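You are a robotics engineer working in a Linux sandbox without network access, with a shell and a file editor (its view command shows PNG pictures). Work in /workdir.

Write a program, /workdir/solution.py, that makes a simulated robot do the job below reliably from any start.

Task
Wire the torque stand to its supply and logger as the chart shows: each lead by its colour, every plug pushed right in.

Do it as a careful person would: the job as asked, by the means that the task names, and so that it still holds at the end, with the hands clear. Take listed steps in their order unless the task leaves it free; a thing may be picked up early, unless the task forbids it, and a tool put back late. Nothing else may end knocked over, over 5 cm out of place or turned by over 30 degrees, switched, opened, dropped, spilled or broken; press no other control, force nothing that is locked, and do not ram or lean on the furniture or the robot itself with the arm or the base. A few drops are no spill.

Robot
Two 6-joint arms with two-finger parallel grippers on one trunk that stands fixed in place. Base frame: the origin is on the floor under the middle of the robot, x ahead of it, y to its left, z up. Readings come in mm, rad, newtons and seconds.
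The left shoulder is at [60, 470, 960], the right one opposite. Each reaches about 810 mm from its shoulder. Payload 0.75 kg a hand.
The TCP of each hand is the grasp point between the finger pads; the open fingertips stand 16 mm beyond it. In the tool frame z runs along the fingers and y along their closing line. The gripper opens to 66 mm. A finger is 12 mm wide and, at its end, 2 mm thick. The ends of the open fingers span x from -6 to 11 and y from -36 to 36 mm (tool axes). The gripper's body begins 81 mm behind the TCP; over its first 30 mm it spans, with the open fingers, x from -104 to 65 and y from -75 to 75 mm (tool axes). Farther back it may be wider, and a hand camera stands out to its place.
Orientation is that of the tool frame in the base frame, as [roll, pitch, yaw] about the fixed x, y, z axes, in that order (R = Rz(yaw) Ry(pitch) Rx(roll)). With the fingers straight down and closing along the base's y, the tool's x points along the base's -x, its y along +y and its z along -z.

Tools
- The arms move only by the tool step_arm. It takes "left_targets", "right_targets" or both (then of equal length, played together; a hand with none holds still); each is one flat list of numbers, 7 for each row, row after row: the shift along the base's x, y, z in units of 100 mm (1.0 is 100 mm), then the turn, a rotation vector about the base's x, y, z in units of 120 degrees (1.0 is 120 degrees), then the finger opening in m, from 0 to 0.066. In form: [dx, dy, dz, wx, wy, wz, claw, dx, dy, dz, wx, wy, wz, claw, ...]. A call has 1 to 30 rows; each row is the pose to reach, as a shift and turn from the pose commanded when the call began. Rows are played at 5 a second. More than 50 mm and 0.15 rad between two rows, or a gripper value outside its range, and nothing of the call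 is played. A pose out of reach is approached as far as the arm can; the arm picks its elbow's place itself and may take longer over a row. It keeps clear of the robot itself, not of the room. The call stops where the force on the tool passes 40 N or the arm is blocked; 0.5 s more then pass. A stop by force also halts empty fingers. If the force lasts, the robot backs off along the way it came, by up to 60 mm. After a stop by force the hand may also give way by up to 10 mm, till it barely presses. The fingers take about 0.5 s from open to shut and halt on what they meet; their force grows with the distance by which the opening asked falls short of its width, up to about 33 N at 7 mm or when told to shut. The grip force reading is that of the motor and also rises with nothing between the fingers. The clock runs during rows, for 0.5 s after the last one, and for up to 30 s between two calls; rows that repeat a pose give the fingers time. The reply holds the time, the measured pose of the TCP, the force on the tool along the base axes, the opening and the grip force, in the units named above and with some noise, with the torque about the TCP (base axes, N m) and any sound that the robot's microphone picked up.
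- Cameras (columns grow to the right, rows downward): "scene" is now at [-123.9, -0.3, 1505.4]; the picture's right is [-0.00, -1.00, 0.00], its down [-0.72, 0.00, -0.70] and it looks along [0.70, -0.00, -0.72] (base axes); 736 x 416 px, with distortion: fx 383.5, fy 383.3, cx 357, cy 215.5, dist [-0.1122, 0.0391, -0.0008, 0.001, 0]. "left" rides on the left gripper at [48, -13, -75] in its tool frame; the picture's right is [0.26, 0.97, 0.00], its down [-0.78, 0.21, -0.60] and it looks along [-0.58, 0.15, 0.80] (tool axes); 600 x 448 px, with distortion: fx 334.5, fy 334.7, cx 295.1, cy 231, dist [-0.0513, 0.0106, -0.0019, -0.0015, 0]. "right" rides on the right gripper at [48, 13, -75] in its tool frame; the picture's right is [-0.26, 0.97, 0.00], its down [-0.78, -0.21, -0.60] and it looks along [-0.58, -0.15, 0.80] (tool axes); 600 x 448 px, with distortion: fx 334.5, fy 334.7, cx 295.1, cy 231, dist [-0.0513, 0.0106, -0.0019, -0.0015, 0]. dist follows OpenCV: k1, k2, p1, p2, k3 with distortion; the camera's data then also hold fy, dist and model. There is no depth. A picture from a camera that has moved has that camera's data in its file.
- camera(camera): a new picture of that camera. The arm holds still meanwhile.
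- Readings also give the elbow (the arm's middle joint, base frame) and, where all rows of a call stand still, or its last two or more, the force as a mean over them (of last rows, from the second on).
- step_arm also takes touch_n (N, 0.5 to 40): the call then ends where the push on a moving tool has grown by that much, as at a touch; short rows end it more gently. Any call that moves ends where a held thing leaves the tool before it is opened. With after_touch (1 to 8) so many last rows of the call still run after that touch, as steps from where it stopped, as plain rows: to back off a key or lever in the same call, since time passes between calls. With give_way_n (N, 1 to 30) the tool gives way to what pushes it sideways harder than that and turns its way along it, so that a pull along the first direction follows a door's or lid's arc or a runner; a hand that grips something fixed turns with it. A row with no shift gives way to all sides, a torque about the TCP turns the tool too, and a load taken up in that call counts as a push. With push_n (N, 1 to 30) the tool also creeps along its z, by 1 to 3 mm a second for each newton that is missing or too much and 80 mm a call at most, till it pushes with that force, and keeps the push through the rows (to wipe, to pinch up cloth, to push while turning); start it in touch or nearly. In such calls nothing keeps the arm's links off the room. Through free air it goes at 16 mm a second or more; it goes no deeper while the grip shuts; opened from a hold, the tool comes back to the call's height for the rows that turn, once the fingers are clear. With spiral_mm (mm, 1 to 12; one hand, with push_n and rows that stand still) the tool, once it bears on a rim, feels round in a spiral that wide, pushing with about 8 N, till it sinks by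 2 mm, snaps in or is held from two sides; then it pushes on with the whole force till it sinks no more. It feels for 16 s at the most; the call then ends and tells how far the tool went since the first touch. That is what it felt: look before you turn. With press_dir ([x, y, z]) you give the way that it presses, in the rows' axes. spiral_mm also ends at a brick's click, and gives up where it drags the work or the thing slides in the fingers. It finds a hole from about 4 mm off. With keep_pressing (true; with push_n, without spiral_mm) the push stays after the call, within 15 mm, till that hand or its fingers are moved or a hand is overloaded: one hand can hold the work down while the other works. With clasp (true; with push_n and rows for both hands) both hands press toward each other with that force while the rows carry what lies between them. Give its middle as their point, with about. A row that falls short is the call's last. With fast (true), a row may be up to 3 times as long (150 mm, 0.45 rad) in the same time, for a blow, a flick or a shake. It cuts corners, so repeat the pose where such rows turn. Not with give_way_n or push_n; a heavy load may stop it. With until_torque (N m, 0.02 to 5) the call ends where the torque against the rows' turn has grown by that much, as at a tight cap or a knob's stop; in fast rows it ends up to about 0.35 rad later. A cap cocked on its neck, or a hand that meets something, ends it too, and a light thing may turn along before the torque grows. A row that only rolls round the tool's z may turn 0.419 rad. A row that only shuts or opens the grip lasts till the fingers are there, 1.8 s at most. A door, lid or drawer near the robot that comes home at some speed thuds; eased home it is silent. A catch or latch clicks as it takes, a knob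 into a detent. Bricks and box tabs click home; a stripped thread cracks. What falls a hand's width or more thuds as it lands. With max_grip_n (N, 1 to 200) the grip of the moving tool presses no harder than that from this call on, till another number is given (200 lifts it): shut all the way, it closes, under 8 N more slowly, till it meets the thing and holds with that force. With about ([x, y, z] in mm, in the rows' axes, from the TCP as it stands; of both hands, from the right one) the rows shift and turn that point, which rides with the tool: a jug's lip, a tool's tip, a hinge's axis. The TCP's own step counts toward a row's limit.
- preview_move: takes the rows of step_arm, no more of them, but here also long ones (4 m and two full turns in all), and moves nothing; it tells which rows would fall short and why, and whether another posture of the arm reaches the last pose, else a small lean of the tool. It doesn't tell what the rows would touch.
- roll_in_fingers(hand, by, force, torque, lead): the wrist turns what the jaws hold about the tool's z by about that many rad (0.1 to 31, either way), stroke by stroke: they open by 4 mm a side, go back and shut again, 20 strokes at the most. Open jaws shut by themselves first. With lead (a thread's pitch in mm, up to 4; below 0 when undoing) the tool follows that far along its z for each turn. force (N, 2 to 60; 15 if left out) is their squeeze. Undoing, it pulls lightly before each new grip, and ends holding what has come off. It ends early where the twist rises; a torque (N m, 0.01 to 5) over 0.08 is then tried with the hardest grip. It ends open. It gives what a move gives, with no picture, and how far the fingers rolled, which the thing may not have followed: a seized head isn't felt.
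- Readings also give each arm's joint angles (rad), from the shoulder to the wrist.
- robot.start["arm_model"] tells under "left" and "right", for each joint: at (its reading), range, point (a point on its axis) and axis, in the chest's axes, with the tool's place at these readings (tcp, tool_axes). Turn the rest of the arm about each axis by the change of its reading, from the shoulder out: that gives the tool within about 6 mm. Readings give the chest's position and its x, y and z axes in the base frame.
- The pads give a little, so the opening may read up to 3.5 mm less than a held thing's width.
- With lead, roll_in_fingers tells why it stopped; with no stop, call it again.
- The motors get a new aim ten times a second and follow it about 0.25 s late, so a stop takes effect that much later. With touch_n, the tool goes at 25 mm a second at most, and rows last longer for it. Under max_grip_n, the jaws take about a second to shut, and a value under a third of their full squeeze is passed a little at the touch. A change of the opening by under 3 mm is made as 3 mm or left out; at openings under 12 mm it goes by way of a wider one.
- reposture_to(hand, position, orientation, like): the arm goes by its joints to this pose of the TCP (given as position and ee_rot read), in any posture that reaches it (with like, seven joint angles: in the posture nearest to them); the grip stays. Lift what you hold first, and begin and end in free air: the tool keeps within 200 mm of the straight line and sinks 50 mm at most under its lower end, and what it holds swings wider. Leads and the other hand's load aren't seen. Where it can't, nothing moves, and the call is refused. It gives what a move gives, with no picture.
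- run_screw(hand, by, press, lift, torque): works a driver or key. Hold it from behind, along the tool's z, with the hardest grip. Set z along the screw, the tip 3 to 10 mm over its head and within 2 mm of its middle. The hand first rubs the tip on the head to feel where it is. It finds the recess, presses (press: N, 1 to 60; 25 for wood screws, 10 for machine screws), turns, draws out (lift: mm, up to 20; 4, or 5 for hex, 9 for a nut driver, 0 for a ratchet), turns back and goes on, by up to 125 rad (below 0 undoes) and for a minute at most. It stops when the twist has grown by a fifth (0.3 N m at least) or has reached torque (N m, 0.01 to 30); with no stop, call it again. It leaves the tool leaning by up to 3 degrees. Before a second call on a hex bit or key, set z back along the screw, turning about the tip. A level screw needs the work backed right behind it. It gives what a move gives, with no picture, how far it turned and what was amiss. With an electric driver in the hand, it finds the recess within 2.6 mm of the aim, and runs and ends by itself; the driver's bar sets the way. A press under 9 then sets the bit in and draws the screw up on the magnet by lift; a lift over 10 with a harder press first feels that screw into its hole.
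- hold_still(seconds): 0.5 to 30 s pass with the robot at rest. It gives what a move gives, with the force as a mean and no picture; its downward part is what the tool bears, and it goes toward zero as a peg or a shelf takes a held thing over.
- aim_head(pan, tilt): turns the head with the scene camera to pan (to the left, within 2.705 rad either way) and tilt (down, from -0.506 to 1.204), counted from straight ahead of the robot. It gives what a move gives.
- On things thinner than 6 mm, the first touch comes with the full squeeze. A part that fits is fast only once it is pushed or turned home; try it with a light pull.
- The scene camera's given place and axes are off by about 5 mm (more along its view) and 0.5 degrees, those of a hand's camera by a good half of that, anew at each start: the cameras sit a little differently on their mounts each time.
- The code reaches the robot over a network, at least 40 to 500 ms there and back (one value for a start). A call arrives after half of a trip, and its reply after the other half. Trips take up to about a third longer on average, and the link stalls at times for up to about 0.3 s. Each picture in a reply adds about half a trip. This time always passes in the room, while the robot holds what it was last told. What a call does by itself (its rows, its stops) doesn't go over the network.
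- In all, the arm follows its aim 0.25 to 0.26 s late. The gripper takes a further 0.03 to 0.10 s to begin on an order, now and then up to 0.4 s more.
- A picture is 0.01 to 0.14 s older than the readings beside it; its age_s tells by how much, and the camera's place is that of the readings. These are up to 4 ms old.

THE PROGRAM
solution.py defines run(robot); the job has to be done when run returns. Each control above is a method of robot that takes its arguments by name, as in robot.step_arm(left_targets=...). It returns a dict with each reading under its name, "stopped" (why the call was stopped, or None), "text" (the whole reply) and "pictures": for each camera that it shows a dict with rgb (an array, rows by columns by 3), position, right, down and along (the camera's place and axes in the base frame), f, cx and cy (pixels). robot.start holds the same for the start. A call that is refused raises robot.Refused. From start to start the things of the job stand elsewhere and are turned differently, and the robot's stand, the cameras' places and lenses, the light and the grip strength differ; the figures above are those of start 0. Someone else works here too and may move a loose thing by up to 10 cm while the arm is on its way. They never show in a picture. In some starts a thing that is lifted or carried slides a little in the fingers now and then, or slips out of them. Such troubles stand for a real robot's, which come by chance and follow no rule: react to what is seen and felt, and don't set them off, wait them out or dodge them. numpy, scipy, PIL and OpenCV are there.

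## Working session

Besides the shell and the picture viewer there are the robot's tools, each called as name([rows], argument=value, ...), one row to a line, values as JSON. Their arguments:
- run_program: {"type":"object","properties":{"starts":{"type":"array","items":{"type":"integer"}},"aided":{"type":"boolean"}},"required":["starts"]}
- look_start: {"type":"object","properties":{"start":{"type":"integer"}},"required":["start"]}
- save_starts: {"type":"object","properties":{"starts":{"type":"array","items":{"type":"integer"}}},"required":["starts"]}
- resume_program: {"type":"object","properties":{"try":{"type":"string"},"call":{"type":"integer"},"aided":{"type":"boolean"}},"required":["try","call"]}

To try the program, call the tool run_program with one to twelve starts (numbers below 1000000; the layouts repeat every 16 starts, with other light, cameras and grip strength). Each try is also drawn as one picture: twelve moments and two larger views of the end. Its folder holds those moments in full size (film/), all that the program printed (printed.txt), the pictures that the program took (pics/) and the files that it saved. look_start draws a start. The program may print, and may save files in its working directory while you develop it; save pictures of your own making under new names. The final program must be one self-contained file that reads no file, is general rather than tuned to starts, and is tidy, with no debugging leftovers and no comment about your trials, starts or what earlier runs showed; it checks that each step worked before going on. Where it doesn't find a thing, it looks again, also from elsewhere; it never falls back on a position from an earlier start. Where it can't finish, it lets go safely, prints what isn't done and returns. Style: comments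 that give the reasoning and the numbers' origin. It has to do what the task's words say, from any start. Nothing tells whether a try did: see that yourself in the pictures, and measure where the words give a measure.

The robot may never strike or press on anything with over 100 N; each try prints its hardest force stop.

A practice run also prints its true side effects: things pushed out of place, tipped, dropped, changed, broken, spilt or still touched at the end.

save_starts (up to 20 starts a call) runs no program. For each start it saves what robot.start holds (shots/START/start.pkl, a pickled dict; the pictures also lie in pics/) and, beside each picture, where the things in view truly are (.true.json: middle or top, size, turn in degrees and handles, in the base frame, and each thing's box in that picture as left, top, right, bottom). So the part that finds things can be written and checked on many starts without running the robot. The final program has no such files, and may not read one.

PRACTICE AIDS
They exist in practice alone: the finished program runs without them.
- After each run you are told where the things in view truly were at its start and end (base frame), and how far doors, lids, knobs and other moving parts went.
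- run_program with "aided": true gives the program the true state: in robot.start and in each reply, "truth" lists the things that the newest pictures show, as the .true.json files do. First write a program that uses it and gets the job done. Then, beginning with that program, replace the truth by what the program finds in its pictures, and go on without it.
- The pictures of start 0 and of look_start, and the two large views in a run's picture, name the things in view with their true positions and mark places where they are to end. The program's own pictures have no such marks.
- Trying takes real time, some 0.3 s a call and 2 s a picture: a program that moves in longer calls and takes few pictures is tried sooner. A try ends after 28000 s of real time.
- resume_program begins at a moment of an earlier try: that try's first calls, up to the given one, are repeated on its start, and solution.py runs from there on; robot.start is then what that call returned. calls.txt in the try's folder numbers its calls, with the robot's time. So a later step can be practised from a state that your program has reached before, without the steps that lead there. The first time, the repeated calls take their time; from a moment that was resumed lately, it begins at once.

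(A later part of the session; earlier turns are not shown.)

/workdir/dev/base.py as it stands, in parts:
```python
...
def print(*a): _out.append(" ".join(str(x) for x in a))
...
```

View /workdir/tmp/b.png

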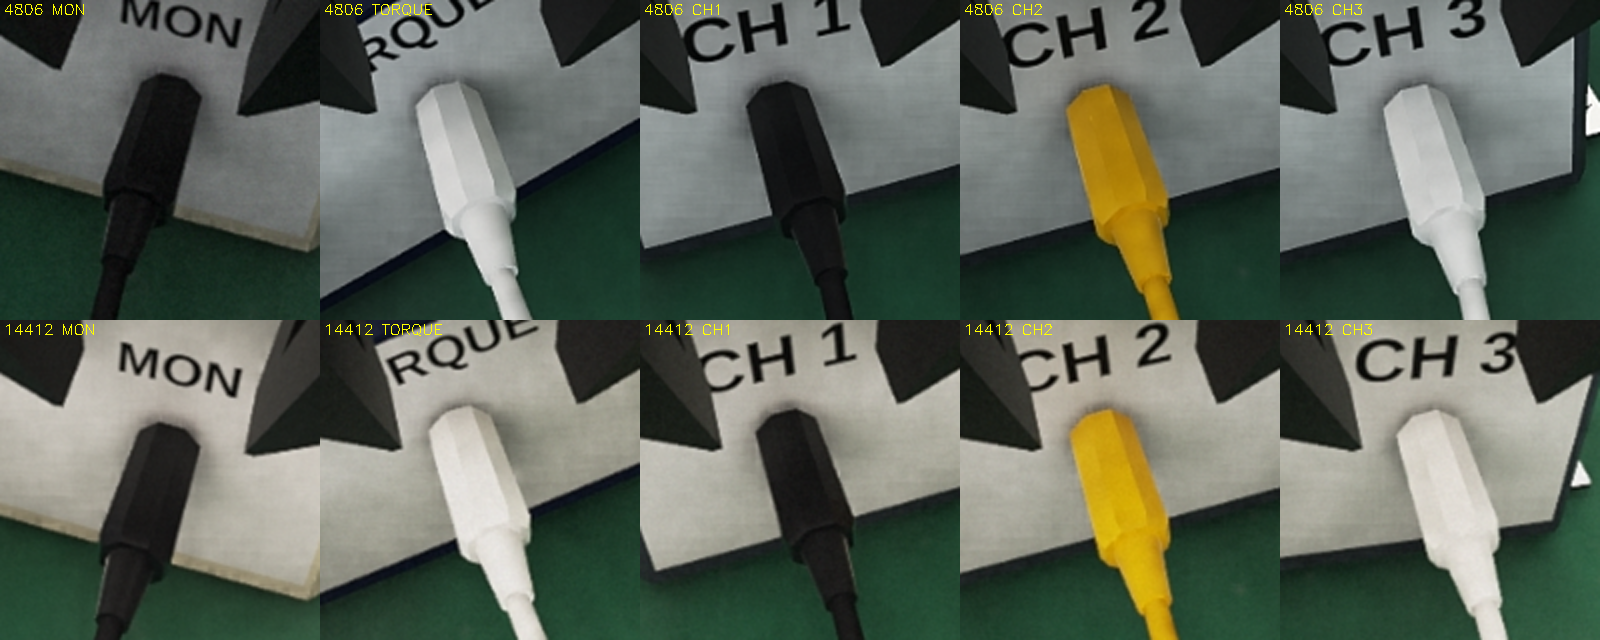

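run_program(starts=[320000,480001,640002,800003])

```text
start 320000: the program ran to its end; ended at 1311 s after 812 calls; force stops 4, the hardest at 40 N; side effects: none; picture: runs/052_start320000/film.png
truly, at the start (base frame, mm): red lead middle [357.0, 430.0, 743.0]; red plug middle [374.0, 298.0, 746.0], turned 16.0 degrees; red plug middle [411.0, 309.0, 746.0], turned 16.0 degrees; blue lead middle [491.0, 354.0, 743.0]; blue plug middle [439.0, 232.0, 746.0], turned -26.0 degrees; blue plug middle [473.0, 216.0, 746.0], turned -26.0 degrees; black lead middle [395.0, -9.0, 742.0]; black plug middle [432.0, 109.0, 746.0], turned 32.0 degrees; black plug middle [465.0, 128.0, 746.0], turned 32.0 degrees; yellow lead middle [447.0, -124.0, 743.0]; yellow plug middle [421.0, 3.0, 746.0], turned 3.0 degrees; yellow plug middle [459.0, 5.0, 746.0], turned 3.0 degrees; white lead middle [416.0, -304.0, 743.0]; white plug middle [365.0, -180.0, 746.0], turned 14.0 degrees; white plug middle [402.0, -171.0, 746.0], turned 14.0 degrees
truly, at the end (base frame, mm): red lead middle [394.0, 249.0, 760.0]; red plug middle [509.0, 131.0, 781.0], turned 89.0 degrees; red plug middle [509.0, 370.0, 781.0], turned 90.0 degrees; blue lead middle [389.0, 189.0, 759.0]; blue plug middle [509.0, 77.0, 782.0], turned 89.0 degrees; blue plug middle [509.0, 310.0, 782.0], turned 90.0 degrees; black lead middle [400.0, 64.0, 755.0]; black plug middle [512.0, 250.0, 782.0], turned -89.0 degrees; black plug middle [512.0, -150.0, 782.0], turned -90.0 degrees; yellow lead middle [393.0, -120.0, 759.0]; yellow plug middle [512.0, -31.0, 782.0], turned -90.0 degrees; yellow plug middle [512.0, -210.0, 782.0], turned -90.0 degrees; white lead middle [405.0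, -123.0, 764.0]; white plug middle [512.0, 23.0, 782.0], turned -89.0 degrees; white plug middle [512.0, -270.0, 782.0], turned -90.0 degrees
the blue plug doesn't go into SUPPLY OUT 2; laying it down again
the left hand can't get at the red cord; looking again
all five leads are wired

start 480001: the program ran to its end; ended at 1391 s after 767 calls; force stops 0; side effects: none; picture: runs/052_start480001/film.png
truly, at the start (base frame, mm): red lead middle [401.0, 355.0, 744.0]; red plug middle [323.0, 248.0, 747.0], turned -30.0 degrees; red plug middle [361.0, 228.0, 747.0], turned -30.0 degrees; blue lead middle [391.0, 300.0, 743.0]; blue plug middle [414.0, 163.0, 746.0], turned 18.0 degrees; blue plug middle [451.0, 178.0, 746.0], turned 13.0 degrees; black lead middle [365.0, -84.0, 742.0]; black plug middle [315.0, 67.0, 746.0], turned 27.0 degrees; black plug middle [349.0, 84.0, 746.0], turned 27.0 degrees; yellow lead middle [425.0, -278.0, 744.0]; yellow plug middle [408.0, -150.0, 746.0], turned 2.0 degrees; yellow plug middle [446.0, -150.0, 746.0], turned -1.0 degrees; white lead middle [400.0, -384.0, 744.0]; white plug middle [320.0, -278.0, 746.0], turned 32.0 degrees; white plug middle [353.0, -258.0, 746.0], turned 28.0 degrees
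truly, at the end (base frame, mm): red lead middle [344.0, 200.0, 761.0]; red plug middle [459.0, 81.0, 782.0], turned 90.0 degrees; red plug middle [459.0, 320.0, 782.0], turned 90.0 degrees; blue lead middle [338.0, 143.0, 759.0]; blue plug middle [459.0, 27.0, 782.0], turned 89.0 degrees; blue plug middle [459.0, 260.0, 782.0], turned 90.0 degrees; black lead middle [339.0, 3.0, 758.0]; black plug middle [462.0, 200.0, 782.0], turned 179.0 degrees; black plug middle [462.0, -200.0, 782.0], turned -90.0 degrees; yellow lead middle [343.0, -173.0, 758.0]; yellow plug middle [462.0, -81.0, 782.0], turned -90.0 degrees; yellow plug middle [462.0, -260.0, 782.0], turned -90.0 degrees; white lead middle [384.0, -177.0, 767.0]; white plug middle [462.0, -27.0, 782.0], turned -89.0 degrees; white plug middle [462.0, -320.0, 782.0], turned -90.0 degrees
no black plug where one was seen; looking again
the fingers missed the white cord or caught more than it; looking again
the white plug has moved; looking again
the white plug doesn't keep its place; looking again
no white plug where one was seen; looking again
the white plug doesn't keep its place; looking again
all five leads are wired

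start 640002: the program ran to its end; ended at 1182 s after 678 calls; force stops 0; side effects: none; picture: runs/052_start640002/film.png
truly, at the start (base frame, mm): red lead middle [326.0, 432.0, 742.0]; red plug middle [354.0, 302.0, 746.0], turned 21.0 degrees; red plug middle [390.0, 316.0, 746.0], turned 21.0 degrees; blue lead middle [502.0, 446.0, 743.0]; blue plug middle [456.0, 318.0, 746.0], turned -17.0 degrees; blue plug middle [493.0, 307.0, 746.0], turned -17.0 degrees; black lead middle [433.0, 69.0, 742.0]; black plug middle [441.0, 220.0, 746.0], turned 16.0 degrees; black plug middle [478.0, 230.0, 746.0], turned 16.0 degrees; yellow lead middle [481.0, -124.0, 743.0]; yellow plug middle [435.0, -4.0, 746.0], turned 15.0 degrees; yellow plug middle [471.0, 6.0, 746.0], turned 15.0 degrees; white lead middle [349.0, -260.0, 743.0]; white plug middle [365.0, -127.0, 746.0], turned -15.0 degrees; white plug middle [402.0, -137.0, 746.0], turned -15.0 degrees
truly, at the end (base frame, mm): red lead middle [394.0, 297.0, 765.0]; red plug middle [509.0, 420.0, 782.0], turned -91.0 degrees; red plug middle [509.0, 181.0, 781.0], turned -90.0 degrees; blue lead middle [389.0, 243.0, 759.0]; blue plug middle [509.0, 127.0, 782.0], turned 90.0 degrees; blue plug middle [509.0, 360.0, 782.0], turned 90.0 degrees; black lead middle [390.0, 106.0, 755.0]; black plug middle [512.0, 300.0, 782.0], turned -90.0 degrees; black plug middle [512.0, -100.0, 782.0], turned -90.0 degrees; yellow lead middle [393.0, -68.0, 759.0]; yellow plug middle [512.0, 19.0, 782.0], turned -90.0 degrees; yellow plug middle [512.0, -160.0, 782.0], turned -90.0 degrees; white lead middle [405.0, -73.0, 764.0]; white plug middle [512.0, 73.0, 782.0], turned -90.0 degrees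; white plug middle [512.0, -220.0, 782.0], turned -90.0 degrees
no black plug where one was seen; looking again
no black plug where one was seen; looking again
all five leads are wired

start 800003: the program ran to its end; ended at 1146 s after 644 calls; force stops 0; side effects: none; picture: runs/052_start800003/film.png
truly, at the start (base frame, mm): red lead middle [294.0, 325.0, 743.0]; red plug middle [299.0, 193.0, 746.0], turned 10.0 degrees; red plug middle [336.0, 199.0, 746.0], turned 10.0 degrees; blue lead middle [399.0, 145.0, 743.0]; blue plug middle [383.0, 8.0, 746.0], turned 1.0 degrees; blue plug middle [421.0, 9.0, 746.0], turned 1.0 degrees; black lead middle [368.0, -94.0, 742.0]; black plug middle [295.0, 57.0, 746.0], turned 19.0 degrees; black plug middle [330.0, 69.0, 746.0], turned 19.0 degrees; yellow lead middle [451.0, -307.0, 743.0]; yellow plug middle [407.0, -194.0, 747.0], turned 30.0 degrees; yellow plug middle [448.0, -176.0, 746.0], turned 28.0 degrees; white lead middle [252.0, -433.0, 730.0]; white plug middle [301.0, -309.0, 747.0], turned -33.0 degrees; white plug middle [333.0, -330.0, 746.0], turned -34.0 degrees
truly, at the end (base frame, mm): red lead middle [343.0, 149.0, 761.0]; red plug middle [459.0, 31.0, 781.0], turned 89.0 degrees; red plug middle [459.0, 270.0, 781.0], turned 90.0 degrees; blue lead middle [338.0, 91.0, 759.0]; blue plug middle [459.0, -23.0, 782.0], turned 89.0 degrees; blue plug middle [459.0, 210.0, 782.0], turned 91.0 degrees; black lead middle [337.0, -51.0, 758.0]; black plug middle [462.0, 150.0, 782.0], turned -104.0 degrees; black plug middle [462.0, -250.0, 782.0], turned -90.0 degrees; yellow lead middle [345.0, -209.0, 759.0]; yellow plug middle [462.0, -131.0, 782.0],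 turned -90.0 degrees; yellow plug middle [462.0, -310.0, 782.0], turned -90.0 degrees; white lead middle [355.0, -223.0, 764.0]; white plug middle [462.0, -77.0, 782.0], turned -90.0 degrees; white plug middle [462.0, -370.0, 782.0], turned -90.0 degrees
no black plug where one was seen; looking again
all five leads are wired
```

```bash
cd /workdir; cmp solution.py bak/final_051.py && echo same; cat > dev/x.py <<'E'
import glob,cv2,numpy as np
def pics(d):
    f=[x for x in sorted(glob.glob(d+'/pics/*.png'),key=lambda f:int(f.split('/')[-1].split('_')[0])) if not x.split('/')[-1].startswith('000_')]
    c=[int(l.split()[0]) for l in open(d+'/calls.txt') if l.strip().endswith('camera')]
    return list(zip(c,f[-len(c):]))
def tile(n,f):
    im=cv2.imread(f); im=cv2.resize(im[140:340,400:620],(220,200)) if 'scene' in f else cv2.resize(im[::-1,::-1][130:430,140:470],(220,200),interpolation=cv2.INTER_AREA)
    im=im.copy(); cv2.putText(im,str(n),(3,14),0,.5,(0,255,255),1); return im
rows=[]
for d in ('runs/051_start3205','runs/052_start320000'):
    P=pics(d); gaps=[(P[i+1][0]-P[i][0],i) for i in range(len(P)-1)]
    long=[(P[i][0],g) for g,i in gaps if g>29]; print(d,long)
    i=[i for g,i in gaps if g>36][0]
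    rows.append(np.hstack([tile(*p) for p in P[i-2:i+5]]))
P=pics('runs/052_start480001'); S=[p for p in P if 'scene' in p[1]]
print([p[0] for p in S]); rows.append(np.hstack([tile(*p) for p in S[-9:-2]]))
cv2.imwrite('tmp/b.png',np.vstack(rows))
E
python3 dev/x.py
```

```text
same
runs/051_start3205 [(211, 43), (256, 52)]
runs/052_start320000 [(296, 66), (364, 65)]
[6, 65, 76, 84, 95, 100, 105, 112, 123, 130, 141, 148, 191, 197, 238, 280, 321, 364, 403, 414, 421, 460, 500, 511, 516, 521, 528, 579, 596, 607, 620, 630, 643, 700]
```

View /workdir/tmp/b.png

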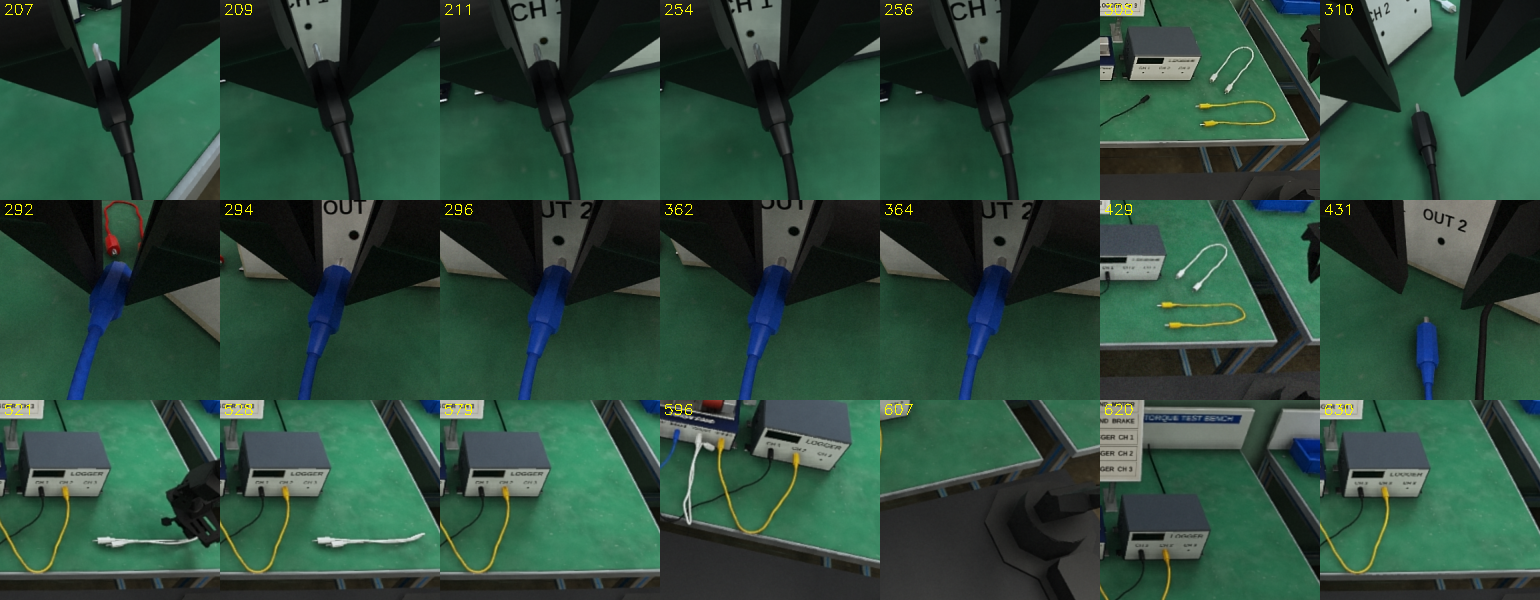

